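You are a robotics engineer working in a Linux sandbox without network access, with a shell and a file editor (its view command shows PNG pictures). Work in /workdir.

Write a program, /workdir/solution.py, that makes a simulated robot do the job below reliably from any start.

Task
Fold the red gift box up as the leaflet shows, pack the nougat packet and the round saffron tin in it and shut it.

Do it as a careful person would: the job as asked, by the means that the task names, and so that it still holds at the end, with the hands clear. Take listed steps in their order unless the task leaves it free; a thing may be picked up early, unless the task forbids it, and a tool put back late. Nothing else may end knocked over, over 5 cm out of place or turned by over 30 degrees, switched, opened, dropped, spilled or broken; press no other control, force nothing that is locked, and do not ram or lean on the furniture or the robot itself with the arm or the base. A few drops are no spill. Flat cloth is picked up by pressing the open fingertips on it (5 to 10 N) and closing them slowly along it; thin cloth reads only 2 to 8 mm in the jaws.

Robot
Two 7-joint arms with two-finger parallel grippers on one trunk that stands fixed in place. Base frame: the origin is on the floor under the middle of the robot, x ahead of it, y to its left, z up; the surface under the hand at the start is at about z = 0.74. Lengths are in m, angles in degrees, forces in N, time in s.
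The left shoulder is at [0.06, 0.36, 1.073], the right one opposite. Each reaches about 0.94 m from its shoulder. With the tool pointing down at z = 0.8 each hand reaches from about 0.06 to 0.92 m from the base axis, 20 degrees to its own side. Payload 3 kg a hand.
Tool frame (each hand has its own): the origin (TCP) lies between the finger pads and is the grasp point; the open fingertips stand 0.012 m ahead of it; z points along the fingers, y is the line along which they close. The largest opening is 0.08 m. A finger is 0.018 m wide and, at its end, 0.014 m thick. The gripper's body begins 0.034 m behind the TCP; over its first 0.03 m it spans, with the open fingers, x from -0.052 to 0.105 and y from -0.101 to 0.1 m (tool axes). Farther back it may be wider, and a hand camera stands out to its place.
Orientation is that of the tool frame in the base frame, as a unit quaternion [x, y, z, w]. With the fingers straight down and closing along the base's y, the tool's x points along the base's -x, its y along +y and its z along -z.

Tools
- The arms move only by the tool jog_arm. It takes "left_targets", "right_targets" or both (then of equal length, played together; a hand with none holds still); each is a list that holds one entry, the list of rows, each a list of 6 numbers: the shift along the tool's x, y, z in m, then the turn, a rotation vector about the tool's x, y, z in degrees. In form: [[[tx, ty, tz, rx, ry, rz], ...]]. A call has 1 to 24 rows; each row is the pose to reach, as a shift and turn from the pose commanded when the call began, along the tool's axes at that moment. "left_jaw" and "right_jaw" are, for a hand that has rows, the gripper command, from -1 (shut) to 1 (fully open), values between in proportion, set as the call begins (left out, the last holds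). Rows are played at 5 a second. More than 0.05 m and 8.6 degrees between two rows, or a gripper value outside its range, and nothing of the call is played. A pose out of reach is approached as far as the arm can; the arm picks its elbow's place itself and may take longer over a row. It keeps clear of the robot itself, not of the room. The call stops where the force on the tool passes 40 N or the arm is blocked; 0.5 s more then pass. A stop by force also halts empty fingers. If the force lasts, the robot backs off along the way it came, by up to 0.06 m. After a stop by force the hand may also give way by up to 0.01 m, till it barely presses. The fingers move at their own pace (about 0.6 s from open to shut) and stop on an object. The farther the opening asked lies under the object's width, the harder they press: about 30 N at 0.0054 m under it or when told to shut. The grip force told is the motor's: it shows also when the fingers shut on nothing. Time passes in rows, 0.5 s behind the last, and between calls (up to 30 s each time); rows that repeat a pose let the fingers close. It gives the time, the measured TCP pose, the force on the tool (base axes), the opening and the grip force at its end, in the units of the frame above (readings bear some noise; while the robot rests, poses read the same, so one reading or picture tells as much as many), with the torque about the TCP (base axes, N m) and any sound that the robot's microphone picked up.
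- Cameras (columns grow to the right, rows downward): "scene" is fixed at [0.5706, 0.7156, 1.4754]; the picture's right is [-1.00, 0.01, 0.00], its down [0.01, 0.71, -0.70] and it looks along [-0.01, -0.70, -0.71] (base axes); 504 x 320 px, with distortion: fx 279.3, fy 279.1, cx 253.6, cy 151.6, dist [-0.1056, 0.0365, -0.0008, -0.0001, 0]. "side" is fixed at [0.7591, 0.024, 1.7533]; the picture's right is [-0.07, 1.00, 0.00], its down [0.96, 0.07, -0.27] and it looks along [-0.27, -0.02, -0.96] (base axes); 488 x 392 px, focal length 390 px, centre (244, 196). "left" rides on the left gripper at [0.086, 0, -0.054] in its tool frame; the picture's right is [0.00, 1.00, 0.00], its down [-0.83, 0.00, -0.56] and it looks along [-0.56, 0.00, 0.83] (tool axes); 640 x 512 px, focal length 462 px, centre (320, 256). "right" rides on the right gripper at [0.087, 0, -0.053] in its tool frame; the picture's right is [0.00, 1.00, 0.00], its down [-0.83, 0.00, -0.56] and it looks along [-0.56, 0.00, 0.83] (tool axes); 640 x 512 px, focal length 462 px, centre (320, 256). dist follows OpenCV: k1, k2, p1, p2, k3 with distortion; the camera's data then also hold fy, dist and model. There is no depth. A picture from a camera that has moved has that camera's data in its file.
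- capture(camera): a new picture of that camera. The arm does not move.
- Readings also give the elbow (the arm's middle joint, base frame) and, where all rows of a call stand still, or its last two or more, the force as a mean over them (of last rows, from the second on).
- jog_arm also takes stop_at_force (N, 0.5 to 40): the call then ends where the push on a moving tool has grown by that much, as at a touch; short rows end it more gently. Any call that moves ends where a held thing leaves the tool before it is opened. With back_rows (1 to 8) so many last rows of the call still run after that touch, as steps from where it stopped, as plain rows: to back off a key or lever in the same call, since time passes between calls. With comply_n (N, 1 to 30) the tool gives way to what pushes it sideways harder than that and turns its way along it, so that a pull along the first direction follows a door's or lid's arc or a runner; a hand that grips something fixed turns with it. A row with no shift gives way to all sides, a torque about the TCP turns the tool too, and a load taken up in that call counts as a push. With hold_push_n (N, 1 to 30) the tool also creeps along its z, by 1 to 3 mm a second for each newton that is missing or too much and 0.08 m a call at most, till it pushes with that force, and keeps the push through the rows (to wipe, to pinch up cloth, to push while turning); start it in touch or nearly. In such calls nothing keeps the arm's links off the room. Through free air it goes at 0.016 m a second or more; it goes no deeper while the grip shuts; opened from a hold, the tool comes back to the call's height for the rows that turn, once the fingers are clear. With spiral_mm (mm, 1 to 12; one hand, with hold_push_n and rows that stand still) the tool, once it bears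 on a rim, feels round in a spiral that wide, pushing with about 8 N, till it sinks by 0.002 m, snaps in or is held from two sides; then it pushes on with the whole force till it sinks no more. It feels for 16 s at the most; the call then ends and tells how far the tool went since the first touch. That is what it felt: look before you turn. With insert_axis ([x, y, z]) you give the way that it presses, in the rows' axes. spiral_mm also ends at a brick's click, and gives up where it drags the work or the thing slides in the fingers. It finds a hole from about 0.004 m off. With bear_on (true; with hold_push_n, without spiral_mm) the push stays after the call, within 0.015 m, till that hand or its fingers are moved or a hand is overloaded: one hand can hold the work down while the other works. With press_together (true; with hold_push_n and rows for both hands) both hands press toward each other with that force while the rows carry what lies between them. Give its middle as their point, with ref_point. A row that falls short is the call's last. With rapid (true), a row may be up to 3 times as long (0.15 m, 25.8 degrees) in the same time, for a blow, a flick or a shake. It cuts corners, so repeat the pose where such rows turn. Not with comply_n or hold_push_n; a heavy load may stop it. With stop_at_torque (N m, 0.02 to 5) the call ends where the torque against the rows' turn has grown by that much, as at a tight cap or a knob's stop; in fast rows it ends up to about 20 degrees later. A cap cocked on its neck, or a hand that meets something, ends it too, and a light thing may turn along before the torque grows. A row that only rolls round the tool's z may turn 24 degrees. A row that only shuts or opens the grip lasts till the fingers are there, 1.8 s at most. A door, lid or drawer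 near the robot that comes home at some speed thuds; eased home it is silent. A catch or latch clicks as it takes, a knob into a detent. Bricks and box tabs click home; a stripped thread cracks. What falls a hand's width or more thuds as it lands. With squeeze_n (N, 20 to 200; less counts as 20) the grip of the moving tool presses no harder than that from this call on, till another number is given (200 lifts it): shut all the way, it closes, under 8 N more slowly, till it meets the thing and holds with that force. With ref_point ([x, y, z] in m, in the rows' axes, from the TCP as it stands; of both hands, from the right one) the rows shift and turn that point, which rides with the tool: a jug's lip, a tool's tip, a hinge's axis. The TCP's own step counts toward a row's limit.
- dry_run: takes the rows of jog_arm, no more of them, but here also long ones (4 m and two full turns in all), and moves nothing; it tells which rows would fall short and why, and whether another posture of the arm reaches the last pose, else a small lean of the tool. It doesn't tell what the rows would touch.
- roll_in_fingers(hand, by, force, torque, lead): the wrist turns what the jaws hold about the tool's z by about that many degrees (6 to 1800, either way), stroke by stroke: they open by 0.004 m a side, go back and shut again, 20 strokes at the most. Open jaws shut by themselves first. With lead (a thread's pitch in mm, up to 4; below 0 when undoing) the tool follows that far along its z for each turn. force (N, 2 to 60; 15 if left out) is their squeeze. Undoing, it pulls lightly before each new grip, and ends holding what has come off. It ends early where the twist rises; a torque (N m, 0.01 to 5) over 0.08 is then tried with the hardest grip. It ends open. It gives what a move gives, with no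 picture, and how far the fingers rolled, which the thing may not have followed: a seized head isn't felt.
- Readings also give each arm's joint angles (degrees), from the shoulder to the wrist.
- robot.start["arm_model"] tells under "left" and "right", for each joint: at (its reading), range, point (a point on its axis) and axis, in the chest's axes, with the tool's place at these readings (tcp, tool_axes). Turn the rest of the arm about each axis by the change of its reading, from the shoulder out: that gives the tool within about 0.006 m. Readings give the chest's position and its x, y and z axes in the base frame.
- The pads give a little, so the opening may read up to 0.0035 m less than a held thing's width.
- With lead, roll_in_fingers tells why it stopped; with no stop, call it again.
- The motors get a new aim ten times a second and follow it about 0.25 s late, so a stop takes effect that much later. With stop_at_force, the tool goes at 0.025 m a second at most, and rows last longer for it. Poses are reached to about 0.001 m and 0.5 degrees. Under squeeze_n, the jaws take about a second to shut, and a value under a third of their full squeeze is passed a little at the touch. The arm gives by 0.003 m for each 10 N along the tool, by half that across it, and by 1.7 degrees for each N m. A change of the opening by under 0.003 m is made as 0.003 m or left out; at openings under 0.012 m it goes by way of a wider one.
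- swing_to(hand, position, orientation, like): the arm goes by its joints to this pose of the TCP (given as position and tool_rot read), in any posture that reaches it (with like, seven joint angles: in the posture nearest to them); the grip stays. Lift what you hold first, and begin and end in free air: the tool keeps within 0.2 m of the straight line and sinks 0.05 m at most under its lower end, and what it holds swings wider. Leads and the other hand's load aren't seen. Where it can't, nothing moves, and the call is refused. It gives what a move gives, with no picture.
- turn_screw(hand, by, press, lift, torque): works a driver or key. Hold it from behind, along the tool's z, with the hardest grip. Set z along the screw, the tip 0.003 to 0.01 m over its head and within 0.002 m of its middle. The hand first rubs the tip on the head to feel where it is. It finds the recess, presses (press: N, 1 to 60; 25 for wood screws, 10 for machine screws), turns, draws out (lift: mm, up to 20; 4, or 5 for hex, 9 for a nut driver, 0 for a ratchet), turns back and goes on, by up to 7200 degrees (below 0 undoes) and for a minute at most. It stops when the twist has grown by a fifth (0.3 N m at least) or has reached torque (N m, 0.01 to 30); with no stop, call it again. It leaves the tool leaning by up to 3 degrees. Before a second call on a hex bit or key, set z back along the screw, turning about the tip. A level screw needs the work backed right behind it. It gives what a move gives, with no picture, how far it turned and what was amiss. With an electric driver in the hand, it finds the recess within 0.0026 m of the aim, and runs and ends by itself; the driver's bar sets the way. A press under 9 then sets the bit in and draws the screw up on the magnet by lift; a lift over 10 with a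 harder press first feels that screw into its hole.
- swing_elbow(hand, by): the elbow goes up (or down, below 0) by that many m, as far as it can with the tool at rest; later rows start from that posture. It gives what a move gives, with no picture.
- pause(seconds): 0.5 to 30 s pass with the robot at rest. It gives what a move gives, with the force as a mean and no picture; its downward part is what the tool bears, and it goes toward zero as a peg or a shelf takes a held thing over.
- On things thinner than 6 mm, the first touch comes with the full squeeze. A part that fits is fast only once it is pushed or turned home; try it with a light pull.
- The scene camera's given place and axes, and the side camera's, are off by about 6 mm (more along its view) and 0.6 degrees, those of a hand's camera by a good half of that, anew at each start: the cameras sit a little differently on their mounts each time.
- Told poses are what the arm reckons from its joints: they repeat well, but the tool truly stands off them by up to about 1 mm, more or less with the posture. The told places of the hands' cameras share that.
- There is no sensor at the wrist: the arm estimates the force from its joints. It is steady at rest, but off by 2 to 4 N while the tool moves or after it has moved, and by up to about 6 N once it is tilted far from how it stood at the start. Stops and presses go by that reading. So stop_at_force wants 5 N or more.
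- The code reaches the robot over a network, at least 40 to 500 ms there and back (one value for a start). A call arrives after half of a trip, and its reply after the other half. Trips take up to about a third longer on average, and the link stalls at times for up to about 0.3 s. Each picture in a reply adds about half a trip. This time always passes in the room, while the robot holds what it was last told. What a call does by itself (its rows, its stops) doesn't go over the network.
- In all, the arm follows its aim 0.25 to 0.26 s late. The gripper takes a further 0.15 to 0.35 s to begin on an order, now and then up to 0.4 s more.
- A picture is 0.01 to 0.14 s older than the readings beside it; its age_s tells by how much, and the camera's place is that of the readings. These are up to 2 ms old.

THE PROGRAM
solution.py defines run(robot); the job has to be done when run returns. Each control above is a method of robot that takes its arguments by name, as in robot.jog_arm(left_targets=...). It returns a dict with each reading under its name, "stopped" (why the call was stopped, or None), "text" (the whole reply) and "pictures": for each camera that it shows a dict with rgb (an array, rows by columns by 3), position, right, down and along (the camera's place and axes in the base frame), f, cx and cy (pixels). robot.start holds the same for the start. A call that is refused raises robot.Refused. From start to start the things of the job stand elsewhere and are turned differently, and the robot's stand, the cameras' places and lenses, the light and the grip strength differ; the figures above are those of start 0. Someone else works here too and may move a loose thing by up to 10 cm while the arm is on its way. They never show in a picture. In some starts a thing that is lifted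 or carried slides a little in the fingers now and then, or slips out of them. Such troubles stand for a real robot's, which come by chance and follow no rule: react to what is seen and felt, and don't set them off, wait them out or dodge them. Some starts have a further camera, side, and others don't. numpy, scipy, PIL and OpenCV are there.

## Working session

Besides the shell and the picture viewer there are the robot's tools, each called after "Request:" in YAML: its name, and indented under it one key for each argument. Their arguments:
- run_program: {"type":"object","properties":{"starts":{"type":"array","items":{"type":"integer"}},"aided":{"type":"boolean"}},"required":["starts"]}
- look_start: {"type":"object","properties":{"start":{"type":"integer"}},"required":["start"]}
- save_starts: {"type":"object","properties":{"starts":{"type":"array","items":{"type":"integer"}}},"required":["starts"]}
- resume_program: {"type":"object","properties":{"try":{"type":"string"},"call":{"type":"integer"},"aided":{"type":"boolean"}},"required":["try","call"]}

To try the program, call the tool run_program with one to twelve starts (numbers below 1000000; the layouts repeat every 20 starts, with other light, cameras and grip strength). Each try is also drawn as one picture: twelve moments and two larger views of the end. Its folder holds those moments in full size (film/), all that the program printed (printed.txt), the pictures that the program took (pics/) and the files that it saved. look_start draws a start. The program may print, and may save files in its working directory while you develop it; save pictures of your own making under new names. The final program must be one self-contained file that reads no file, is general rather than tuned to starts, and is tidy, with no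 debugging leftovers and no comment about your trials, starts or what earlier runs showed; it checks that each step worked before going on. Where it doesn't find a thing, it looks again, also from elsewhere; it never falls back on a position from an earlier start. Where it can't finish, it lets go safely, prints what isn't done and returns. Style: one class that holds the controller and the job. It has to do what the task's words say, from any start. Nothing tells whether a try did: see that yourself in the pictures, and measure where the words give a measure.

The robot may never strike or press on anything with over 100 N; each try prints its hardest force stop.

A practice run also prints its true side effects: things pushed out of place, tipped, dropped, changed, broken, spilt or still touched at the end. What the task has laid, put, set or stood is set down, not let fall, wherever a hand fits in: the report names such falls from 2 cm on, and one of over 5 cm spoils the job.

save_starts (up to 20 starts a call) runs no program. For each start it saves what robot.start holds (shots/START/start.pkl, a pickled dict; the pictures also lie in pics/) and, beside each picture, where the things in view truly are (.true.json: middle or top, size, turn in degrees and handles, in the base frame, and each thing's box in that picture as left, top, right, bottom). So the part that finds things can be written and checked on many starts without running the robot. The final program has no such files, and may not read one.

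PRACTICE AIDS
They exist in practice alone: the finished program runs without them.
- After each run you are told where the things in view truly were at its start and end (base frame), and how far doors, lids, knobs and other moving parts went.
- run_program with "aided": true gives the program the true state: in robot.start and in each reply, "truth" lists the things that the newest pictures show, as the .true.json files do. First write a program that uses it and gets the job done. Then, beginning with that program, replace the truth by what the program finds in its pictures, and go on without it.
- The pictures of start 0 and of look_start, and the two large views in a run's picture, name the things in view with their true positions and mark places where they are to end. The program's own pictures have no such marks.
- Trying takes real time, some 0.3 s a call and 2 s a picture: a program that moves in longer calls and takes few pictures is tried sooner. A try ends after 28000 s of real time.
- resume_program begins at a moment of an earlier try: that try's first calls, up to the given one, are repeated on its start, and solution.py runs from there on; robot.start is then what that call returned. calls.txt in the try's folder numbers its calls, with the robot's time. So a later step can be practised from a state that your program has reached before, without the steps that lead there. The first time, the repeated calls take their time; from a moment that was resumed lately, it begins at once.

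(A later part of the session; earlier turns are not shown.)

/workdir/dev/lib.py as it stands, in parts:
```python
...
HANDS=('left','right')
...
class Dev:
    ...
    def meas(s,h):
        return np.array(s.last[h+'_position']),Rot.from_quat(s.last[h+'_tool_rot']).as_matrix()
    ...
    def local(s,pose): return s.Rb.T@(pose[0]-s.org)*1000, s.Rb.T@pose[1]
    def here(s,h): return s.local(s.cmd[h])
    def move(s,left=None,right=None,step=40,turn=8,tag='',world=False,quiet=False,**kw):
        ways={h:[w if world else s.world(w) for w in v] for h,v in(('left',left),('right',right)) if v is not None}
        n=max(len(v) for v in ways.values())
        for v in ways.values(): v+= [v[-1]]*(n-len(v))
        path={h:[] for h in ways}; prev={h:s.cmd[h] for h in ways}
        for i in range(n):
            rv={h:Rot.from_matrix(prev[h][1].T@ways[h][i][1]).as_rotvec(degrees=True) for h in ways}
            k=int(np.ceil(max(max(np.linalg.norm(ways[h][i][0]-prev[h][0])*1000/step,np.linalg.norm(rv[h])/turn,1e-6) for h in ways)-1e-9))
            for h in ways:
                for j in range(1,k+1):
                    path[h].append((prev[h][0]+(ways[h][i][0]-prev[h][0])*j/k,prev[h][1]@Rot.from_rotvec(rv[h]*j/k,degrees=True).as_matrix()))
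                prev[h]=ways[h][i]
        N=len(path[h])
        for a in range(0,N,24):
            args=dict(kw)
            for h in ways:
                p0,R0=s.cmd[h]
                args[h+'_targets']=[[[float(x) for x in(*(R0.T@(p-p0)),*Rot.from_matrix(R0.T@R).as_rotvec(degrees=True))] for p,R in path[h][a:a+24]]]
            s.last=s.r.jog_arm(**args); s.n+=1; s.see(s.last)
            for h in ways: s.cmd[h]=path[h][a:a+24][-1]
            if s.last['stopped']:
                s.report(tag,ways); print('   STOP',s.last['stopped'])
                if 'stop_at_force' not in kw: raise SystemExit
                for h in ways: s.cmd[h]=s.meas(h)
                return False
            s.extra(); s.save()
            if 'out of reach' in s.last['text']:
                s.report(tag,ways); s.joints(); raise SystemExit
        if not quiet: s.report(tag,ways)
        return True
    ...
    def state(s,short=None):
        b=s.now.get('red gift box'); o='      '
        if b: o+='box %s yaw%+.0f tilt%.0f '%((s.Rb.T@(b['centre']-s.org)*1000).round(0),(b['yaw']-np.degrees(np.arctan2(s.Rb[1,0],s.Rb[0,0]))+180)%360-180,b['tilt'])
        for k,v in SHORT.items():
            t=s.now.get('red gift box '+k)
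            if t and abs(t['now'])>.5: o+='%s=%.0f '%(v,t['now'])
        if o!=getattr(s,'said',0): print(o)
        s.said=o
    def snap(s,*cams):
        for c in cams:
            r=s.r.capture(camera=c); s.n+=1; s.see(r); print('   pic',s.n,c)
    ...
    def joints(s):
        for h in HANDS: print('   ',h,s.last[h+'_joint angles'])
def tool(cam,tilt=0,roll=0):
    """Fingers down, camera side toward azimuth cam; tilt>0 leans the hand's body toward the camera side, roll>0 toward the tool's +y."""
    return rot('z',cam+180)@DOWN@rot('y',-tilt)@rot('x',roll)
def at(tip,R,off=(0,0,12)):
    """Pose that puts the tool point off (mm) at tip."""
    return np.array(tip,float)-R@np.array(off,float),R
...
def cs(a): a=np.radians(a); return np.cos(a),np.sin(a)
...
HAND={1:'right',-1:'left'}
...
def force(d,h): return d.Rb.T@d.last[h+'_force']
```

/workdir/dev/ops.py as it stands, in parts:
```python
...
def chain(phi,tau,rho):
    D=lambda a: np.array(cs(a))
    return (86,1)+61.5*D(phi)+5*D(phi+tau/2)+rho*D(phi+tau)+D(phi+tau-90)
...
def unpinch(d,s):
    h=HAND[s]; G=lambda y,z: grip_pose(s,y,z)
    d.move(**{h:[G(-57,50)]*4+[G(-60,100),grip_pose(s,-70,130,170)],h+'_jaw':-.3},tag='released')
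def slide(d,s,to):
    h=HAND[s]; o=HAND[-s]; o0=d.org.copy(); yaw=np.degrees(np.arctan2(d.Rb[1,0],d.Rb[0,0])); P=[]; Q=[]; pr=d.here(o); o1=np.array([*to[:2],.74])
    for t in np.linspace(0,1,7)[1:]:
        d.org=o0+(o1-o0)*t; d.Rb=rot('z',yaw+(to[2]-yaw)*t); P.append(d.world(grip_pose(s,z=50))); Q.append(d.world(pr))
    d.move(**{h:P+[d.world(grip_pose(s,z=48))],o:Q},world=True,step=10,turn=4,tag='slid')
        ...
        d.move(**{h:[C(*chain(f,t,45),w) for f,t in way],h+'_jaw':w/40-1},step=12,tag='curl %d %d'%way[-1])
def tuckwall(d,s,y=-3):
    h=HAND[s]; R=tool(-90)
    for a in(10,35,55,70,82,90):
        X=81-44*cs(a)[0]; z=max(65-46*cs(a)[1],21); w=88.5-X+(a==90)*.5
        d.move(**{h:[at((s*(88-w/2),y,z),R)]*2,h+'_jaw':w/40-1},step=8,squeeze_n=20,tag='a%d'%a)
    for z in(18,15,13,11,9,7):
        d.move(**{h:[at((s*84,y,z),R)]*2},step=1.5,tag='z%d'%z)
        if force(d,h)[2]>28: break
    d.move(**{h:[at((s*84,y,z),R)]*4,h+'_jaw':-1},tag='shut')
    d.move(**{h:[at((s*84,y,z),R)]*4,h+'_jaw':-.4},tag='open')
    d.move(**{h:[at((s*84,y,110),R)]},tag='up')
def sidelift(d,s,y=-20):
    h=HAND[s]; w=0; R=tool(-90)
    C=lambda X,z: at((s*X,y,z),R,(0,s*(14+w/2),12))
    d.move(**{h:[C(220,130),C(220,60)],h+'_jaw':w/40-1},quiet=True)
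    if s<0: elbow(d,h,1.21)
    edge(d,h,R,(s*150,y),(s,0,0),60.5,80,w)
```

Request:
resume_program:
  try: "059_start13"
  call: 145
  aided: true

```text
start 13: the program ran to its end; ended at 461 s after 33 calls; force stops 0; side effects: gift box front is still touched; gift box right inner is still touched; picture: runs/061_start13/film.png
truly, at the start (base frame, m): red gift box middle [0.472, 0.203, 0.741], turned -7.0 degrees; nougat packet middle [0.494, -0.176, 0.759], turned 118.0 degrees; red gift box inside top [0.473, 0.207, 0.742], turned -7.0 degrees; round saffron tin middle [0.576, -0.125, 0.758], turned 130.0 degrees; gift board middle [0.532, -0.152, 0.744], turned 122.0 degrees; red gift box back wall middle [0.483, 0.29, 0.741], turned to -0.0 degrees (shut 90.0, open 0.0); red gift box lid middle [0.494, 0.375, 0.741], turned to 0.0 degrees (shut 90.0, open 0.0); red gift box right back ear middle [0.59, 0.274, 0.741], turned to 0.0 degrees (shut 90.0, open 0.0); red gift box left back ear middle [0.376, 0.302, 0.741], turned to 0.0 degrees (shut 90.0, open 0.0); red gift box right lid wing middle [0.595, 0.363, 0.741], turned to 0.0 degrees (shut 90.0, open 0.0); red gift box right outer wall middle [0.588, 0.188, 0.741], turned to -0.0 degrees (shut 90.0, open 0.0); red gift box left lid wing middle [0.395, 0.389, 0.741], turned to 0.0 degrees (shut 90.0, open 0.0); red gift box right front ear middle [0.568, 0.105, 0.741], turned to -0.0 degrees (shut 90.0, open 0.0); red gift box left outer wall middle [0.356, 0.218, 0.741], turned to -0.0 degrees (shut 90.0, open 0.0); red gift box right wall top middle [0.621, 0.184, 0.741], turned to 0.0 degrees (shut 90.0, open 0.0); red gift box tuck flap middle [0.505, 0.457, 0.741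], turned to -0.0 degrees (shut 90.0, open 0.0)
truly, at the end (base frame, m): red gift box middle [0.499, 0.313, 0.741], turned -78.0 degrees; nougat packet middle [0.494, -0.176, 0.759], turned 118.0 degrees; round saffron tin middle [0.576, -0.125, 0.758], turned 130.0 degrees; red gift box right outer wall middle [0.516, 0.23, 0.772], turned to 90.4 degrees (shut 90.0, open 0.0); red gift box right inner wall middle [0.515, 0.235, 0.775], turned to 126.1 degrees (shut 90.0, open 0.0); red gift box right front ear middle [0.485, 0.225, 0.77], turned to 90.0 degrees (shut 90.0, open 0.0); red gift box right wall top middle [0.516, 0.232, 0.805], turned to 51.3 degrees (shut 90.0, open 0.0); red gift box right back ear middle [0.548, 0.239, 0.772], turned to 90.0 degrees (shut 90.0, open 0.0); red gift box front wall middle [0.444, 0.302, 0.772], turned to 90.0 degrees (shut 90.0, open 0.0); red gift box left inner wall middle [0.482, 0.393, 0.773], turned to 92.6 degrees (shut 90.0, open 0.0); red gift box left wall top middle [0.481, 0.395, 0.803], turned to 86.7 degrees (shut 90.0, open 0.0); red gift box left outer wall middle [0.481, 0.398, 0.772], turned to 89.6 degrees (shut 90.0, open 0.0); red gift box left back ear middle [0.513, 0.402, 0.772], turned to 89.5 degrees (shut 90.0, open 0.0); red gift box back wall middle [0.555, 0.325, 0.772], turned to 87.3 degrees (shut 90.0, open 0.0); red gift box right lid wing middle [0.573, 0.226, 0.859], turned to 3.8 degrees (shut 90.0, open 0.0); red gift box lid middle [0.553, 0.325, 0.858], turned to 5.8 degrees (shut 90.0, open 0.0)
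truly, parts that move: red gift box back wall turns from 90 (shut) to 0 (open) degrees: -0 at the start, -0 to 87.3 on the way, 87.3 at the end; red gift box lid turns from 90 (shut) to 0 (open) degrees: 0 at the start, 0 to 6.9 on the way, 5.8 at the end; red gift box right back ear turns from 90 (shut) to 0 (open) degrees: 0 at the start, 0 to 90.1 on the way, 90 at the end; red gift box left back ear turns from 90 (shut) to 0 (open) degrees: 0 at the start, 0 to 90.1 on the way, 89.5 at the end; red gift box right lid wing turns from 90 (shut) to 0 (open) degrees: 0 at the start, 0 to 4 on the way, 3.8 at the end; red gift box right outer wall turns from 90 (shut) to 0 (open) degrees: -0 at the start, -0 to 90.5 on the way, 90.4 at the end; red gift box left lid wing turns from 90 (shut) to 0 (open) degrees: 0 at the start, 0 to 1.3 on the way, 1.2 at the end; red gift box right front ear turns from 90 (shut) to 0 (open) degrees: -0 at the start, -0 to 100.2 on the way, 90 at the end
 34 35
      box [-0. -1.  1.] yaw+0 tilt0 F=90 B=87 lid=6 RFe=100 LBe=90 Lo=90 Lt=87 Li=93 Ri=4 Lw=1 
#20 437s bite | r p[229 -20  13] e[ 1.3  0.2 -0.1] F[ 3  1 -1] w0.0 q41 45 3 101 -6 35 36
#21 440s lifted | r p[177 -20  69] e[0.3 0.  0. ] F[ 2  0 -1] w0.0 q44 43 4 96 -6 43 39
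      box [-0. -1.  1.] yaw+0 tilt0 F=90 B=87 RFe=100 LBe=90 RBe=85 Lo=90 Lt=87 Li=93 Rt=14 Ri=68 Rw=4 
#22 443s curl 40 | r p[140  -3 101] e[-0.1 -0.1 -0.1] F[2 0 0] w0.0
      box [-0. -1.  1.] yaw+0 tilt0 F=90 B=87 RFe=100 LBe=90 RBe=85 Lo=90 Lt=87 Li=93 Ro=36 Rt=10 Ri=60 Rw=4 
#23 445s curl 50 60 | r p[133  -3 107] e[ 0.4  0.  -0.4] F[ 1  1 -1] w13.9
      box [-0. -1.  1.] yaw+0 tilt0 F=90 B=87 RFe=100 LBe=90 RBe=85 Lo=90 Lt=87 Li=93 Ro=44 Rt=10 Ri=60 Rw=4 
#24 446s curl 62 58 | r p[121  -3 112] e[ 0.2 -0.2  0. ] F[1 0 0] w27.8
      box [-0. -1.  1.] yaw+0 tilt0 F=90 B=87 RFe=100 LBe=90 RBe=86 Lo=90 Lt=87 Li=93 Ro=56 Rt=10 Ri=59 Rw=4 
#25 448s curl 75 60 | r p[105  -3 110] e[ 0.2 -0.  -0.2] F[1 0 0] w41.8
      box [-0. -1.  1.] yaw+0 tilt0 F=90 lid=6 RFe=100 LBe=90 RBe=87 Lo=90 Lt=87 Li=93 Ro=68 Rt=10 Ri=62 Rw=4 
#26 450s curl 90 90 | r p[78 -3 79] e[0.5 0.  0.4] F[1 0 1] w51.9
      box [-0. -1.  1.] yaw+0 tilt0 F=90 lid=6 RFe=100 LBe=90 RBe=89 Lo=90 Lt=87 Li=93 Ro=85 Rt=13 Ri=84 Rw=4 
   pic 27 side
#28 453s a10 | r p[62 -3 69] e[-0.1 -0.4  0.3] F[ 1 -1  0] w51.9
      box [-0. -1.  1.] yaw+0 tilt0 F=90 B=87 lid=6 RFe=100 LBe=90 RBe=90 Lo=90 Lt=87 Li=93 Ro=90 Rt=12 Ri=91 Rw=4 
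#29 454s a35 | r p[67 -3 51] e[ 0.5 -0.   0.3] F[0 0 0] w44.1
      box [-0. -1.  1.] yaw+0 tilt0 F=90 B=87 lid=6 RFe=100 LBe=90 RBe=89 Lo=90 Lt=87 Li=93 Ro=88 Rt=11 Ri=116 Rw=4 
#30 456s a55 | r p[72 -3 39] e[ 0.6 -0.1 -0.1] F[ 0 -2 -1] w34.2
      box [-0. -1.  1.] yaw+0 tilt0 F=90 B=87 lid=6 RFe=90 LBe=90 RBe=89 Lo=90 Lt=87 Li=93 Ro=89 Rt=11 Ri=133 Rw=4 
#31 458s a70 | r p[77 -3 34] e[ 0.3 -0.1  0.4] F[-2 -2  0] w24.9
      box [ 1. -1.  1.] yaw+0 tilt0 F=90 B=87 lid=6 RFe=90 LBe=90 RBe=90 Lo=90 Lt=87 Li=93 Ro=90 Rt=16 Ri=141 Rw=4 
#32 459s a82 | r p[81 -3 33] e[-0.5 -0.2  0.3] F[-1 -1  0] w13.6
      box [ 1. -1.  1.] yaw+0 tilt0 F=90 B=87 lid=6 RFe=90 LBe=90 RBe=90 Lo=90 Lt=87 Li=93 Ro=90 Rt=36 Ri=132 Rw=4 
#33 461s a90 | r p[85 -3 33] e[ 0.7  0.1 -0.3] F[ 0  0 -1] w8.4
      box [ 2. -1.  1.] yaw+0 tilt0 F=90 B=87 lid=6 RFe=90 LBe=90 RBe=90 Lo=90 Lt=87 Li=93 Ro=90 Rt=51 Ri=126 Rw=4 
   STOP stopped in row 2 (right hand): the held thing left the tool; the commanded pose is now the measured one
```

```bash
cd /workdir; python3 - <<'EOF'
s=open('dev/lib.py').read()
s=s.replace("if 'stop_at_force' not in kw: raise SystemExit\n                for h in ways: s.cmd[h]=s.meas(h)","if 'stop_at_force' not in kw and 'left the tool' not in s.last['stopped']: raise SystemExit\n                for h in HANDS: s.cmd[h]=s.meas(h)")
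open('dev/lib.py','w').write(s)
s=open('dev/ops.py').read()
a=s.index('def tuckwall'); b=s.index('def sidelift')
s=s[:a]+'''def tuckwall(d,s,y=-3,first=(10,35,55,70,82,88)):
    h=HAND[s]; R=tool(-90)
    for a in first:
        X=81-44*cs(a)[0]; z=max(65-46*cs(a)[1],21); w=88.5-X+(a==88)*1.5
        d.move(**{h:[at((s*(88-w/2),y,z),R)]*2,h+'_jaw':w/40-1},step=8,squeeze_n=20,tag='a%d'%a)
    for z in(17,14,12,10,8,6):
        d.move(**{h:[at((s*83.5,y,z),R)]*2},step=1.5,tag='z%d'%z)
        if force(d,h)[2]>28 or 'click' in d.last['text']: break
    d.move(**{h:[at((s*84,y,z),R)]*4,h+'_jaw':-1},tag='shut')
'''+s[b:]
open('dev/ops.py','w').write(s)
EOF
cat > solution.py <<'EOF'
import sys; sys.path.insert(0,'/workdir')
from dev.ops import *
def run(robot):
    d=Dev(robot); d.snap('side'); tuckwall(d,1,first=(88,))
    h='right'; R=tool(-90)
    d.move(**{h:[at((84,-3,18),R)]*4,h+'_jaw':-.4},tag='open')
    d.move(**{h:[at((84,-3,110),R)]},tag='up')
    d.snap('right'); d.state(); d.joints()
EOF
grep -n "" runs/061_start13/calls.txt | tail -4
```

```text
175:175 456.1 s jog_arm
176:176 457.6 s jog_arm
177:177 459.0 s jog_arm
178:178 461.1 s jog_arm
```

Request:
resume_program:
  try: "061_start13"
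  call: 177
  aided: true

```text
start 13: the program ran to its end; ended at 471 s after 7 calls; force stops 1, the hardest at 40 N; side effects: gift box front is still touched; gift box right side is still touched; gift box right inner is still touched; gift box right roll is still touched; picture: runs/062_start13/film.png
truly, at the start (base frame, m): red gift box middle [0.472, 0.203, 0.741], turned -7.0 degrees; nougat packet middle [0.494, -0.176, 0.759], turned 118.0 degrees; red gift box inside top [0.473, 0.207, 0.742], turned -7.0 degrees; round saffron tin middle [0.576, -0.125, 0.758], turned 130.0 degrees; gift board middle [0.532, -0.152, 0.744], turned 122.0 degrees; red gift box back wall middle [0.483, 0.29, 0.741], turned to -0.0 degrees (shut 90.0, open 0.0); red gift box lid middle [0.494, 0.375, 0.741], turned to 0.0 degrees (shut 90.0, open 0.0); red gift box right back ear middle [0.59, 0.274, 0.741], turned to 0.0 degrees (shut 90.0, open 0.0); red gift box left back ear middle [0.376, 0.302, 0.741], turned to 0.0 degrees (shut 90.0, open 0.0); red gift box right lid wing middle [0.595, 0.363, 0.741], turned to 0.0 degrees (shut 90.0, open 0.0); red gift box right outer wall middle [0.588, 0.188, 0.741], turned to -0.0 degrees (shut 90.0, open 0.0); red gift box left lid wing middle [0.395, 0.389, 0.741], turned to 0.0 degrees (shut 90.0, open 0.0); red gift box right front ear middle [0.568, 0.105, 0.741], turned to -0.0 degrees (shut 90.0, open 0.0); red gift box left outer wall middle [0.356, 0.218, 0.741], turned to -0.0 degrees (shut 90.0, open 0.0); red gift box right wall top middle [0.621, 0.184, 0.741], turned to 0.0 degrees (shut 90.0, open 0.0); red gift box tuck flap middle [0.505, 0.457, 0.741], turned to -0.0 degrees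 (shut 90.0, open 0.0)
truly, at the end (base frame, m): red gift box middle [0.498, 0.314, 0.741], turned -78.0 degrees; nougat packet middle [0.494, -0.176, 0.759], turned 118.0 degrees; red gift box inside top [0.502, 0.315, 0.742], turned -78.0 degrees; round saffron tin middle [0.576, -0.125, 0.758], turned 130.0 degrees; red gift box right outer wall middle [0.516, 0.23, 0.772], turned to 89.7 degrees (shut 90.0, open 0.0); red gift box right inner wall middle [0.515, 0.237, 0.774], turned to 107.8 degrees (shut 90.0, open 0.0); red gift box right front ear middle [0.485, 0.226, 0.77], turned to 89.5 degrees (shut 90.0, open 0.0); red gift box right wall top middle [0.516, 0.232, 0.804], turned to 67.7 degrees (shut 90.0, open 0.0); red gift box left front ear middle [0.451, 0.39, 0.77], turned to 89.5 degrees (shut 90.0, open 0.0); red gift box front wall middle [0.444, 0.303, 0.772], turned to 89.8 degrees (shut 90.0, open 0.0); red gift box left outer wall middle [0.481, 0.398, 0.772], turned to 89.6 degrees (shut 90.0, open 0.0); red gift box back wall middle [0.555, 0.326, 0.772], turned to 87.3 degrees (shut 90.0, open 0.0); red gift box right lid wing middle [0.573, 0.227, 0.859], turned to 3.8 degrees (shut 90.0, open 0.0); red gift box lid middle [0.553, 0.326, 0.858], turned to 5.8 degrees (shut 90.0, open 0.0); red gift box left lid wing middle [0.532, 0.424, 0.859], turned to 1.2 degrees (shut 90.0, open 0.0); red gift box tuck flap middle [0.549, 0.325, 0.94], turned to -0.3 degrees (shut 90.0, open 0.0)
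truly, parts that move: red gift box back wall turns from 90 (shut) to 0 (open) degrees: -0 at the start, -0 to 87.3 on the way, 87.3 at the end; red gift box lid turns from 90 (shut) to 0 (open) degrees: 0 at the start, 0 to 5.9 on the way, 5.8 at the end; red gift box right back ear turns from 90 (shut) to 0 (open) degrees: 0 at the start, 0 to 0 on the way, 0 at the end; red gift box left back ear turns from 90 (shut) to 0 (open) degrees: 0 at the start, 0 to 89.5 on the way, 89.5 at the end; red gift box right lid wing turns from 90 (shut) to 0 (open) degrees: 0 at the start, 0 to 3.9 on the way, 3.8 at the end; red gift box right outer wall turns from 90 (shut) to 0 (open) degrees: -0 at the start, -0 to 90.5 on the way, 89.7 at the end; red gift box left lid wing turns from 90 (shut) to 0 (open) degrees: 0 at the start, 0 to 1.2 on the way, 1.2 at the end; red gift box right front ear turns from 90 (shut) to 0 (open) degrees: -0 at the start, -0 to 100.1 on the way, 89.5 at the end
state restored
   pic 1 side
#2 462s a88 | r p[83 -3 33] e[-0.   0.1  0.2] F[-2 -1 -1] w10.4
      box [ 1. -1.  1.] yaw+0 tilt0 F=90 B=87 lid=6 LFe=90 RFe=90 LBe=90 Lo=90 Li=93 Ro=90 Rt=44 Ri=130 Rw=4 
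#3 463s z17 | r p[83 -3 33] e[-0.6  0.3  3.6] F[-2  0  4] w10.4
      box [ 1. -1.  1.] yaw+0 tilt0 F=90 B=87 lid=6 LFe=90 RFe=90 LBe=90 Lo=90 Li=93 Ro=90 Rt=45 Ri=129 Rw=4 
#4 465s z14 | r p[83 -2 32] e[-0.7  0.5  6.4] F[-1 -1  9] w10.4
      box [ 1. -1.  1.] yaw+0 tilt0 F=90 B=87 lid=6 LFe=90 RFe=90 LBe=90 Lo=90 Li=93 Ro=90 Rt=46 Ri=128 Rw=4 
#5 467s z12 | r p[83 -2 31] e[-0.6  0.6  7.4] F[ 0 -4 12] w10.7
      box [ 1. -1.  1.] yaw+0 tilt0 F=90 B=87 lid=6 LFe=90 RFe=90 LBe=90 Lo=90 Li=93 Ro=90 Rt=63 Ri=112 Rw=4 
#6 468s z10 | r p[82 -2 31] e[-1.1  0.7  8.8] F[ 1 -5 14] w11.0
      box [ 1. -1.  1.] yaw+0 tilt0 F=90 B=87 lid=6 LFe=90 RFe=90 LBe=90 Lo=90 Li=93 Ro=90 Rt=73 Ri=102 Rw=4 
#7 470s z8 | r p[83 -2 31] e[-0.8  1.2 11.1] F[-1 -1  1] w10.4
      box [ 1. -2.  1.] yaw+0 tilt0 F=90 B=87 lid=6 LFe=90 RFe=90 LBe=90 Lo=90 Li=93 Ro=90 Rt=68 Ri=108 Rw=4 
   STOP stopped in row 3 (right hand): the force on the tool passed its limit at 40 N (the readings are from after the stop); the commanded pose is now the measured one
```

```bash
cd /workdir; cat > solution.py <<'EOF'
import sys; sys.path.insert(0,'/workdir')
from dev.ops import *
def tell(d):
    a=[d.now.get('red gift box right '+k,{'now':0})['now'] for k in('outer wall','wall top','inner wall')]
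    print('        ',a,'tab',chain(a[0],0,0).round(2)*0+(86,.9)+61.5*np.array(cs(a[0]))+5*np.array(cs(a[0]+a[1]))+60*np.array(cs(sum(a))),d.last['right_grasp_force'])
def run(robot):
    d=Dev(robot); d.snap('side'); s=1; h='right'; R=tool(-90); y=-3
    d.state=lambda:tell(d)
    w=7.0
    d.move(**{h:[at((84,y,21),R)]*3,h+'_jaw':w/40-1},tag='w')
    for z in(17,14,12,11,10,9,8,7,6,5,4,3):
        ok=d.move(**{h:[at((s*84,y,z),R)]*2},step=1,tag='z%d'%z)
        if force(d,h)[2]>28 or 'click' in d.last['text']: break
EOF
```

```text
(no output)
```

Request:
resume_program:
  try: "061_start13"
  call: 177
  aided: true

```text
start 13: the program ran to its end; ended at 480 s after 14 calls; force stops 0; side effects: gift box front is still touched; gift box right side is still touched; gift box right inner is still touched; gift box right roll is still touched; picture: runs/063_start13/film.png
truly, at the start (base frame, m): red gift box middle [0.472, 0.203, 0.741], turned -7.0 degrees; nougat packet middle [0.494, -0.176, 0.759], turned 118.0 degrees; red gift box inside top [0.473, 0.207, 0.742], turned -7.0 degrees; round saffron tin middle [0.576, -0.125, 0.758], turned 130.0 degrees; gift board middle [0.532, -0.152, 0.744], turned 122.0 degrees; red gift box back wall middle [0.483, 0.29, 0.741], turned to -0.0 degrees (shut 90.0, open 0.0); red gift box lid middle [0.494, 0.375, 0.741], turned to 0.0 degrees (shut 90.0, open 0.0); red gift box right back ear middle [0.59, 0.274, 0.741], turned to 0.0 degrees (shut 90.0, open 0.0); red gift box left back ear middle [0.376, 0.302, 0.741], turned to 0.0 degrees (shut 90.0, open 0.0); red gift box right lid wing middle [0.595, 0.363, 0.741], turned to 0.0 degrees (shut 90.0, open 0.0); red gift box right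 outer wall middle [0.588, 0.188, 0.741], turned to -0.0 degrees (shut 90.0, open 0.0); red gift box left lid wing middle [0.395, 0.389, 0.741], turned to 0.0 degrees (shut 90.0, open 0.0); red gift box right front ear middle [0.568, 0.105, 0.741], turned to -0.0 degrees (shut 90.0, open 0.0); red gift box left outer wall middle [0.356, 0.218, 0.741], turned to -0.0 degrees (shut 90.0, open 0.0); red gift box right wall top middle [0.621, 0.184, 0.741], turned to 0.0 degrees (shut 90.0, open 0.0); red gift box tuck flap middle [0.505, 0.457, 0.741], turned to -0.0 degrees (shut 90.0, open 0.0)
truly, at the end (base frame, m): red gift box middle [0.499, 0.315, 0.741], turned -78.0 degrees; nougat packet middle [0.494, -0.176, 0.759], turned 118.0 degrees; round saffron tin middle [0.576, -0.125, 0.758], turned 130.0 degrees; red gift box right outer wall middle [0.518, 0.231, 0.772], turned to 89.8 degrees (shut 90.0, open 0.0); red gift box right inner wall middle [0.516, 0.237, 0.774], turned to 105.0 degrees (shut 90.0, open 0.0); red gift box right front ear middle [0.486, 0.227, 0.77], turned to 89.5 degrees (shut 90.0, open 0.0); red gift box right wall top middle [0.517, 0.233, 0.804], turned to 73.7 degrees (shut 90.0, open 0.0); red gift box front wall middle [0.444, 0.303, 0.772], turned to 89.8 degrees (shut 90.0, open 0.0); red gift box left outer wall middle [0.481, 0.399, 0.773], turned to 89.6 degrees (shut 90.0, open 0.0); red gift box back wall middle [0.555, 0.328, 0.772], turned to 87.4 degrees (shut 90.0, open 0.0); red gift box right lid wing middle [0.574, 0.228, 0.859], turned to 3.8 degrees (shut 90.0, open 0.0); red gift box lid middle [0.554, 0.327, 0.858], turned to 5.8 degrees (shut 90.0, open 0.0); red gift box left lid wing middle [0.531,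 0.425, 0.859], turned to 1.2 degrees (shut 90.0, open 0.0); red gift box tuck flap middle [0.549, 0.326, 0.94], turned to -0.3 degrees (shut 90.0, open 0.0); gift box leaflet middle [0.831, 0.162, 0.873], turned -77.0 degrees; gift board middle [0.532, -0.152, 0.744], turned 122.0 degrees
truly, parts that move: red gift box back wall turns from 90 (shut) to 0 (open) degrees: -0 at the start, -0 to 87.4 on the way, 87.4 at the end; red gift box lid turns from 90 (shut) to 0 (open) degrees: 0 at the start, 0 to 5.8 on the way, 5.8 at the end; red gift box right back ear turns from 90 (shut) to 0 (open) degrees: 0 at the start, 0 to 0 on the way, 0 at the end; red gift box left back ear turns from 90 (shut) to 0 (open) degrees: 0 at the start, 0 to 0 on the way, 0 at the end; red gift box right lid wing turns from 90 (shut) to 0 (open) degrees: 0 at the start, 0 to 3.8 on the way, 3.8 at the end; red gift box right outer wall turns from 90 (shut) to 0 (open) degrees: -0 at the start, -0 to 90.4 on the way, 89.8 at the end; red gift box left lid wing turns from 90 (shut) to 0 (open) degrees: 0 at the start, 0 to 1.2 on the way, 1.2 at the end; red gift box right front ear turns from 90 (shut) to 0 (open) degrees: -0 at the start, -0 to 90.1 on the way, 89.5 at the end
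state restored
   pic 1 side
#2 462s w | r p[84 -2 33] e[-0.2  0.6  0.2] F[-1  0  0] w10.4
         [90.3, 50.8, 125.6] tab [78.3  5.6] 3.1
   STOP stopped in row 3 (right hand): the held thing left the tool; the commanded pose is now the measured one
#3 464s z17 | r p[84 -2 32] e[-0.4  1.1  3.1] F[ 0  0 -1] w7.0
         [90.4, 52.8, 125.7] tab [80.4  5.4] 2.6
   STOP stopped in row 4 (right hand): the held thing left the tool; the commanded pose is now the measured one
#4 466s z14 | r p[83 -2 32] e[-0.5  1.4  5.9] F[ 3 -2 10] w7.0
         [90.4, 54.3, 124.4] tab [80.5  5.3] 2.9
#5 468s z12 | r p[83 -1 32] e[-0.6  1.5  7.9] F[ 2  0 11] w7.0
         [90.4, 54.5, 124.1] tab [80.4  5.3] 2.2
#6 469s z11 | r p[83 -1 32] e[-0.6  1.5  8.7] F[ 3 -1 12] w7.0
         [90.2, 58.5, 120.2] tab [80.4  5. ] 2.8
#7 471s z10 | r p[84 -2 31] e[-0.4  1.3  9.3] F[ 3 -2 14] w7.2
         [90.0, 62.5, 116.1] tab [80.1  4.7] 3.8
#8 472s z9 | r p[83 -2 31] e[-0.5  1.3 10.1] F[ 3 -2 16] w7.5
         [89.9, 66.7, 111.9] tab [79.9  4.4] 4.3
#9 473s z8 | r p[83 -2 30] e[-0.9  1.5 10.5] F[ 4 -3 17] w7.8
         [89.7, 74.2, 104.6] tab [79.9  3.8] 5.2
#10 475s z7 | r p[83 -2 30] e[-0.9  1.5 11.5] F[ 5 -4 18] w7.8
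         [89.7, 74.2, 104.5] tab [79.8  3.8] 4.9
#11 476s z6 | r p[83 -1 31] e[-1.1  1.5 12.6] F[ 5 -5 20] w7.8
         [89.7, 73.8, 104.9] tab [79.9  3.8] 5.6
#12 478s z5 | r p[83 -1 31] e[-1.2  1.6 13.6] F[ 6 -5 21] w7.8
         [89.7, 73.7, 104.9] tab [79.8  3.9] 5.8
#13 479s z4 | r p[83 -1 31] e[-1.2  1.9 14.6] F[ 6 -6 23] w8.1
         [89.9, 73.5, 105.1] tab [79.7  3.8] 5.9
#14 480s z3 | r p[83 -1 31] e[-1.2  2.1 15.6] F[ 6 -7 25] w7.8
         [89.8, 73.7, 105.0] tab [79.8  3.8] 6.2
```

```bash
cd /workdir; cat > solution.py <<'EOF'
import sys; sys.path.insert(0,'/workdir')
from dev.ops import *
def tell(d):
    a=[d.now.get('red gift box right '+k,{'now':0})['now'] for k in('outer wall','wall top','inner wall')]
    print('        ',a,'tab',(86,.9)+61.5*np.array(cs(a[0]))+5*np.array(cs(a[0]+a[1]))+60*np.array(cs(sum(a))),d.last['right_grasp_force'])
def run(robot):
    d=Dev(robot); d.snap('side'); s=1; h='right'; R=tool(-90); y=-3
    d.state=lambda:tell(d)
    w=5.0
    d.move(**{h:[at((84,y,21),R)]*8,h+'_jaw':w/40-1},tag='w')
    for f in(10,15,20,24,28,32):
        p=d.local(d.meas(h)) if f==10 else d.here(h)
        ok=d.move(**{h:[d.here(h)]*8},hold_push_n=f,bear_on=True,tag='f%d'%f)
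        if 'click' in d.last['text']: break
    print(d.last['text'])
EOF
```

```text
(no output)
```

Request:
resume_program:
  try: "061_start13"
  call: 177
  aided: true

```text
start 13: the program ran to its end; ended at 475 s after 7 calls; force stops 0; side effects: gift box front is still touched; gift box right dust is still touched; gift box right side is still touched; gift box right inner is still touched; gift box right roll is still touched; picture: runs/064_start13/film.png
truly, at the start (base frame, m): red gift box middle [0.472, 0.203, 0.741], turned -7.0 degrees; nougat packet middle [0.494, -0.176, 0.759], turned 118.0 degrees; red gift box inside top [0.473, 0.207, 0.742], turned -7.0 degrees; round saffron tin middle [0.576, -0.125, 0.758], turned 130.0 degrees; gift board middle [0.532, -0.152, 0.744], turned 122.0 degrees; red gift box back wall middle [0.483, 0.29, 0.741], turned to -0.0 degrees (shut 90.0, open 0.0); red gift box lid middle [0.494, 0.375, 0.741], turned to 0.0 degrees (shut 90.0, open 0.0); red gift box right back ear middle [0.59, 0.274, 0.741], turned to 0.0 degrees (shut 90.0, open 0.0); red gift box left back ear middle [0.376, 0.302, 0.741], turned to 0.0 degrees (shut 90.0, open 0.0); red gift box right lid wing middle [0.595, 0.363, 0.741], turned to 0.0 degrees (shut 90.0, open 0.0); red gift box right outer wall middle [0.588, 0.188, 0.741], turned to -0.0 degrees (shut 90.0, open 0.0); red gift box left lid wing middle [0.395, 0.389, 0.741], turned to 0.0 degrees (shut 90.0, open 0.0); red gift box right front ear middle [0.568, 0.105, 0.741], turned to -0.0 degrees (shut 90.0, open 0.0); red gift box left outer wall middle [0.356, 0.218, 0.741], turned to -0.0 degrees (shut 90.0, open 0.0); red gift box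 right wall top middle [0.621, 0.184, 0.741], turned to 0.0 degrees (shut 90.0, open 0.0); red gift box tuck flap middle [0.505, 0.457, 0.741], turned to -0.0 degrees (shut 90.0, open 0.0)
truly, at the end (base frame, m): red gift box middle [0.499, 0.315, 0.741], turned -78.0 degrees; nougat packet middle [0.494, -0.176, 0.759], turned 118.0 degrees; round saffron tin middle [0.576, -0.125, 0.758], turned 130.0 degrees; red gift box right outer wall middle [0.517, 0.232, 0.772], turned to 90.4 degrees (shut 90.0, open 0.0); red gift box right inner wall middle [0.517, 0.236, 0.773], turned to 91.5 degrees (shut 90.0, open 0.0); red gift box right front ear middle [0.486, 0.227, 0.771], turned to 90.0 degrees (shut 90.0, open 0.0); red gift box right wall top middle [0.517, 0.234, 0.803], turned to 88.9 degrees (shut 90.0, open 0.0); red gift box front wall middle [0.444, 0.303, 0.772], turned to 89.7 degrees (shut 90.0, open 0.0); red gift box left outer wall middle [0.481, 0.399, 0.772], turned to 89.6 degrees (shut 90.0, open 0.0); red gift box back wall middle [0.554, 0.328, 0.772], turned to 88.9 degrees (shut 90.0, open 0.0); red gift box right lid wing middle [0.571, 0.228, 0.859], turned to 3.8 degrees (shut 90.0, open 0.0); red gift box lid middle [0.551, 0.327, 0.858], turned to 5.8 degrees (shut 90.0, open 0.0); red gift box left lid wing middle [0.528, 0.425, 0.859], turned to 1.2 degrees (shut 90.0, open 0.0); red gift box tuck flap middle [0.544, 0.325, 0.94], turned to -0.3 degrees (shut 90.0, open 0.0); gift box leaflet middle [0.831, 0.162, 0.873], turned -77.0 degrees; gift board middle [0.532, -0.152, 0.744], turned 122.0 degrees
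truly, parts that move: red gift box back wall turns from 90 (shut) to 0 (open) degrees: -0 at the start, -0 to 88.9 on the way, 88.9 at the end; red gift box lid turns from 90 (shut) to 0 (open) degrees: 0 at the start, 0 to 5.8 on the way, 5.8 at the end; red gift box right back ear turns from 90 (shut) to 0 (open) degrees: 0 at the start, 0 to 0 on the way, 0 at the end; red gift box left back ear turns from 90 (shut) to 0 (open) degrees: 0 at the start, 0 to 0 on the way, 0 at the end; red gift box right lid wing turns from 90 (shut) to 0 (open) degrees: 0 at the start, 0 to 3.8 on the way, 3.8 at the end; red gift box right outer wall turns from 90 (shut) to 0 (open) degrees: -0 at the start, -0 to 90.4 on the way, 90.4 at the end; red gift box left lid wing turns from 90 (shut) to 0 (open) degrees: 0 at the start, 0 to 1.2 on the way, 1.2 at the end; red gift box right front ear turns from 90 (shut) to 0 (open) degrees: -0 at the start, -0 to 90.1 on the way, 90 at the end
state restored
   pic 1 side
#2 462s w | r p[84 -2 33] e[-0.1  0.8  0.1] F[2 0 0] w6.1
         [90.4, 54.0, 125.5] tab [81.4  5.3] 9.2
#3 465s f10 | r p[84 -2 32] e[-0.4  1.4 -1. ] F[ 5 -3 11] w6.1
         [90.4, 55.1, 124.5] tab [81.5  5.2] 9.5
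#4 467s f15 | r p[84 -2 32] e[-0.4  1.5 -1. ] F[ 7 -4 15] w6.1
         [90.4, 55.5, 124.1] tab [81.4  5.2] 8.8
#5 470s f20 | r p[83 -1 32] e[-0.5  1.7 -1.2] F[ 9 -8 21] w6.1
         [90.4, 56.8, 122.9] tab [81.5  5.1] 9.0
#6 473s f24 | r p[83 -1 30] e[-0.9  2.2 -3. ] F[ 7 -5 21] w6.7
         [90.1, 82.8, 97.6] tab [81.5  3. ] 10.7
   >> heard: click, click
#7 475s f28 | r p[83 -1 29] e[-1.1  2.4 -3.5] F[10 -8 27] w6.7
         [90.4, 88.9, 91.5] tab [81.4  2.5] 11.2
t: 475.1
left_position: [0.4346, 0.3484, 0.7899]
left_tool_rot: [0.617, 0.764, -0.118, 0.15]
left_force: [1.0, -1.5, 5.1]
left_mean force: [1.08, -1.53, 5.11]
left_moment: [0.4, 0.13, 0.01]
left_grip_width: 0.002
left_grasp_force: 35.9
left_joint angles: [85.0, -58.3, -116.1, 152.5, -78.9, 31.4, -39.2]
left_elbow: [0.109, 0.653, 1.2081]
right_position: [0.5166, 0.2338, 0.7695]
right_tool_rot: [-0.106, 0.994, 0.0, 0.004]
right_force: [-6.3, -11.1, 27.1]
right_mean force: [-6.44, -11.25, 27.48]
right_still pressing with: 28
right_moment: [-0.47, -0.06, -0.01]
right_grip_width: 0.0067
right_grasp_force: 11.2
right_joint angles: [49.4, 59.8, 4.4, 70.6, -5.5, 49.5, 43.0]
right_elbow: [0.2601, -0.1171, 1.1609]
right joints allow a turn about the tool's z of: [90.0, -270.0]
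chest position: [-0.0006, -0.0005, 1.0731]
chest axes: [[1.0, 0.0, 0.0007], [0.0, 1.0, 0.0005], [-0.0007, -0.0005, 1.0]]
heard: click, click
```

```bash
cd /workdir; python3 - <<'EOF'
s=open('dev/ops.py').read()
a=s.index('def tuckwall'); b=s.index('def sidelift')
s=s[:a]+'''def tuckwall(d,s,y=-3,first=(10,35,55,70,82)):
    h=HAND[s]; R=tool(-90)
    for a in first:
        X=81-44*cs(a)[0]; z=max(65-46*cs(a)[1],21); w=88.5-X
        d.move(**{h:[at((s*(88-w/2),y,z),R)]*2,h+'_jaw':w/40-1},step=8,squeeze_n=20,tag='a%d'%a)
    P=at((s*84,y,21),R)
    d.move(**{h:[P]*8,h+'_jaw':5/40-1},tag='w')
    for f in(15,25,32):
        d.move(**{h:[d.here(h)]*8},hold_push_n=f,bear_on=True,tag='f%d'%f)
        if 'click' in d.last['text']: break
    d.move(**{h:[P]*4,h+'_jaw':-.4},tag='open')
    d.move(**{h:[at((s*84,y,110),R)]},tag='up')
'''+s[b:]+'''
def pack(d,name,x,y,roll,ztip,width,grip=9):
    t=d.truth[name]; c=np.array(t['centre']); print(t)
    a=t['yaw'] if 'noug' in name else 180
    a=(a-90)%180+90; R=tool(a); z=.749+grip/1000
    W=lambda dz: (np.array([c[0],c[1],z+.012+dz]),R)
    d.move(right=[W(.15),W(.03),W(0)],right_jaw=1,world=True,tag='at item')
    d.move(right=[W(0)]*6,right_jaw=-1,squeeze_n=20,world=True,tag='grip')
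    d.move(right=[W(.03),W(.12)],world=True,step=25,tag='lifted')
    Rb=rot('y',roll)@tool(-90); w=d.last['right_grip_width']*1000
    d.move(right=[at((x,y-10,125),Rb),at((x,y,70),Rb),at((x,y,ztip+10),Rb)],step=25,tag='over')
    d.move(right=[at((x,y,ztip),Rb)],step=3,tag='down')
    d.move(right=[at((x,y,ztip),Rb)]*4,right_jaw=(width+5)/40-1,tag='open')
    d.move(right=[at((x,y,ztip+20),Rb),at((x,y-20,120),Rb)],step=20,tag='up'); d.snap('right')
    t=d.truth[name]; print(d.Rb.T@(t['centre']-d.org)*1000,t['yaw'],t.get('tilt'))
'''
open('dev/ops.py','w').write(s)
EOF
cat > solution.py <<'EOF'
import sys; sys.path.insert(0,'/workdir')
from dev.ops import *
def run(robot):
    d=Dev(robot); d.snap('side'); tuckwall(d,1,first=()); d.showq=True
    d.move(right=[at((170,-40,140),tool(-90))],quiet=True)
    slide(d,-1,(.49,.18,-90)); unpinch(d,-1); d.snap('side','scene')
    pack(d,'nougat packet',-31,5,6,15,50); pack(d,'round saffron tin',26,8,0,24,51)
    d.snap('scene')
EOF
```

```text
(no output)
```

Request:
resume_program:
  try: "061_start13"
  call: 177
  aided: true

```text
start 13: the program crashed; ended at 468 s after 5 calls; force stops 0; side effects: gift box front is still touched; gift box right dust is still touched; gift box right side is still touched; gift box right inner is still touched; gift box right roll is still touched; picture: runs/065_start13/film.png
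truly, at the start (base frame, m): red gift box middle [0.472, 0.203, 0.741], turned -7.0 degrees; nougat packet middle [0.494, -0.176, 0.759], turned 118.0 degrees; red gift box inside top [0.473, 0.207, 0.742], turned -7.0 degrees; round saffron tin middle [0.576, -0.125, 0.758], turned 130.0 degrees; gift board middle [0.532, -0.152, 0.744], turned 122.0 degrees; red gift box back wall middle [0.483, 0.29, 0.741], turned to -0.0 degrees (shut 90.0, open 0.0); red gift box lid middle [0.494, 0.375, 0.741], turned to 0.0 degrees (shut 90.0, open 0.0); red gift box right back ear middle [0.59, 0.274, 0.741], turned to 0.0 degrees (shut 90.0, open 0.0); red gift box left back ear middle [0.376, 0.302, 0.741], turned to 0.0 degrees (shut 90.0, open 0.0); red gift box right lid wing middle [0.595, 0.363, 0.741], turned to 0.0 degrees (shut 90.0, open 0.0); red gift box right outer wall middle [0.588, 0.188, 0.741], turned to -0.0 degrees (shut 90.0, open 0.0); red gift box left lid wing middle [0.395, 0.389, 0.741], turned to 0.0 degrees (shut 90.0, open 0.0); red gift box right front ear middle [0.568, 0.105, 0.741], turned to -0.0 degrees (shut 90.0, open 0.0); red gift box left outer wall middle [0.356, 0.218, 0.741], turned to -0.0 degrees (shut 90.0, open 0.0); red gift box right wall top middle [0.621, 0.184, 0.741], turned to 0.0 degrees (shut 90.0, open 0.0); red gift box tuck flap middle [0.505, 0.457, 0.741], turned to -0.0 degrees (shut 90.0, open 0.0)
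truly, at the end (base frame, m): red gift box middle [0.499, 0.315, 0.741], turned -78.0 degrees; nougat packet middle [0.494, -0.176, 0.759], turned 118.0 degrees; round saffron tin middle [0.576, -0.125, 0.758], turned 130.0 degrees; red gift box right outer wall middle [0.517, 0.231, 0.772], turned to 90.2 degrees (shut 90.0, open 0.0); red gift box right inner wall middle [0.516, 0.236, 0.773], turned to 91.4 degrees (shut 90.0, open 0.0); red gift box right front ear middle [0.486, 0.227, 0.77], turned to 89.7 degrees (shut 90.0, open 0.0); red gift box right wall top middle [0.517, 0.234, 0.803], turned to 89.0 degrees (shut 90.0, open 0.0); red gift box front wall middle [0.444, 0.303, 0.772], turned to 89.8 degrees (shut 90.0, open 0.0); red gift box left outer wall middle [0.481, 0.399, 0.772], turned to 89.6 degrees (shut 90.0, open 0.0); red gift box back wall middle [0.555, 0.327, 0.772], turned to 87.6 degrees (shut 90.0, open 0.0); red gift box right lid wing middle [0.573, 0.228, 0.859], turned to 3.8 degrees (shut 90.0, open 0.0); red gift box lid middle [0.553, 0.327, 0.858], turned to 5.8 degrees (shut 90.0, open 0.0); red gift box left lid wing middle [0.531, 0.425, 0.859], turned to 1.2 degrees (shut 90.0, open 0.0); red gift box tuck flap middle [0.549, 0.326, 0.94], turned to -0.3 degrees (shut 90.0, open 0.0); gift box leaflet middle [0.831, 0.162, 0.873], turned -77.0 degrees; gift board middle [0.532, -0.152, 0.744], turned 122.0 degrees
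truly, parts that move: red gift box back wall turns from 90 (shut) to 0 (open) degrees: -0 at the start, -0 to 87.6 on the way, 87.6 at the end; red gift box lid turns from 90 (shut) to 0 (open) degrees: 0 at the start, 0 to 5.8 on the way, 5.8 at the end; red gift box right back ear turns from 90 (shut) to 0 (open) degrees: 0 at the start, 0 to 0 on the way, 0 at the end; red gift box left back ear turns from 90 (shut) to 0 (open) degrees: 0 at the start, 0 to 0 on the way, 0 at the end; red gift box right lid wing turns from 90 (shut) to 0 (open) degrees: 0 at the start, 0 to 3.8 on the way, 3.8 at the end; red gift box right outer wall turns from 90 (shut) to 0 (open) degrees: -0 at the start, -0 to 90.4 on the way, 90.2 at the end; red gift box left lid wing turns from 90 (shut) to 0 (open) degrees: 0 at the start, 0 to 1.2 on the way, 1.2 at the end; red gift box right front ear turns from 90 (shut) to 0 (open) degrees: -0 at the start, -0 to 90.1 on the way, 89.7 at the end
state restored
   pic 1 side
#2 462s w | r p[84 -2 33] e[-0.1  0.8  0.2] F[2 0 0] w6.1
      box [-0. -1.  1.] yaw+0 tilt0 F=90 B=87 lid=6 RFe=90 Lo=90 Ro=90 Rt=54 Ri=126 Lw=1 Rw=4 
#3 465s f15 | r p[84 -1 32] e[-0.4  1.6 -1.1] F[ 7 -4 16] w6.1
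      box [-0. -1.  1.] yaw+0 tilt0 F=90 B=87 lid=6 RFe=90 Lo=90 Ro=90 Rt=56 Ri=124 Lw=1 Rw=4 
#4 468s f25 | r p[83 -1 31] e[-0.6  2.1 -1.8] F[ 9 -6 24] w6.4
      box [-0. -1.  1.] yaw+0 tilt0 F=90 B=87 lid=6 RFe=90 Lo=90 Ro=90 Rt=67 Ri=113 Lw=1 Rw=4 
Traceback (most recent call last):
  File "solution.py", line 4, in run
    d=Dev(robot); d.snap('side'); tuckwall(d,1,first=()); d.showq=True
                                  ~~~~~~~~^^^^^^^^^^^^^^
  File "/workdir/dev/ops.py", line 167, in tuckwall
    d.move(**{h:[d.here(h)]*8},hold_push_n=f,bear_on=True,tag='f%d'%f)
    ~~~~~~^^^^^^^^^^^^^^^^^^^^^^^^^^^^^^^^^^^^^^^^^^^^^^^^^^^^^^^^^^^^
  File "/workdir/dev/lib.py", line 110, in checked
    return _move(s,left=left,right=right,**kw)
  File "/workdir/dev/lib.py", line 53, in move
    s.last=s.r.jog_arm(**args); s.n+=1; s.see(s.last)
           ~~~~~~~~~~~^^^^^^^^
Refused: 32 is not a number from 1 to 30
```

```bash
cd /workdir; sed -i 's/for f in(15,25,32):/for f in(15,30,30,30):/' dev/ops.py
```

```text
(no output)
```

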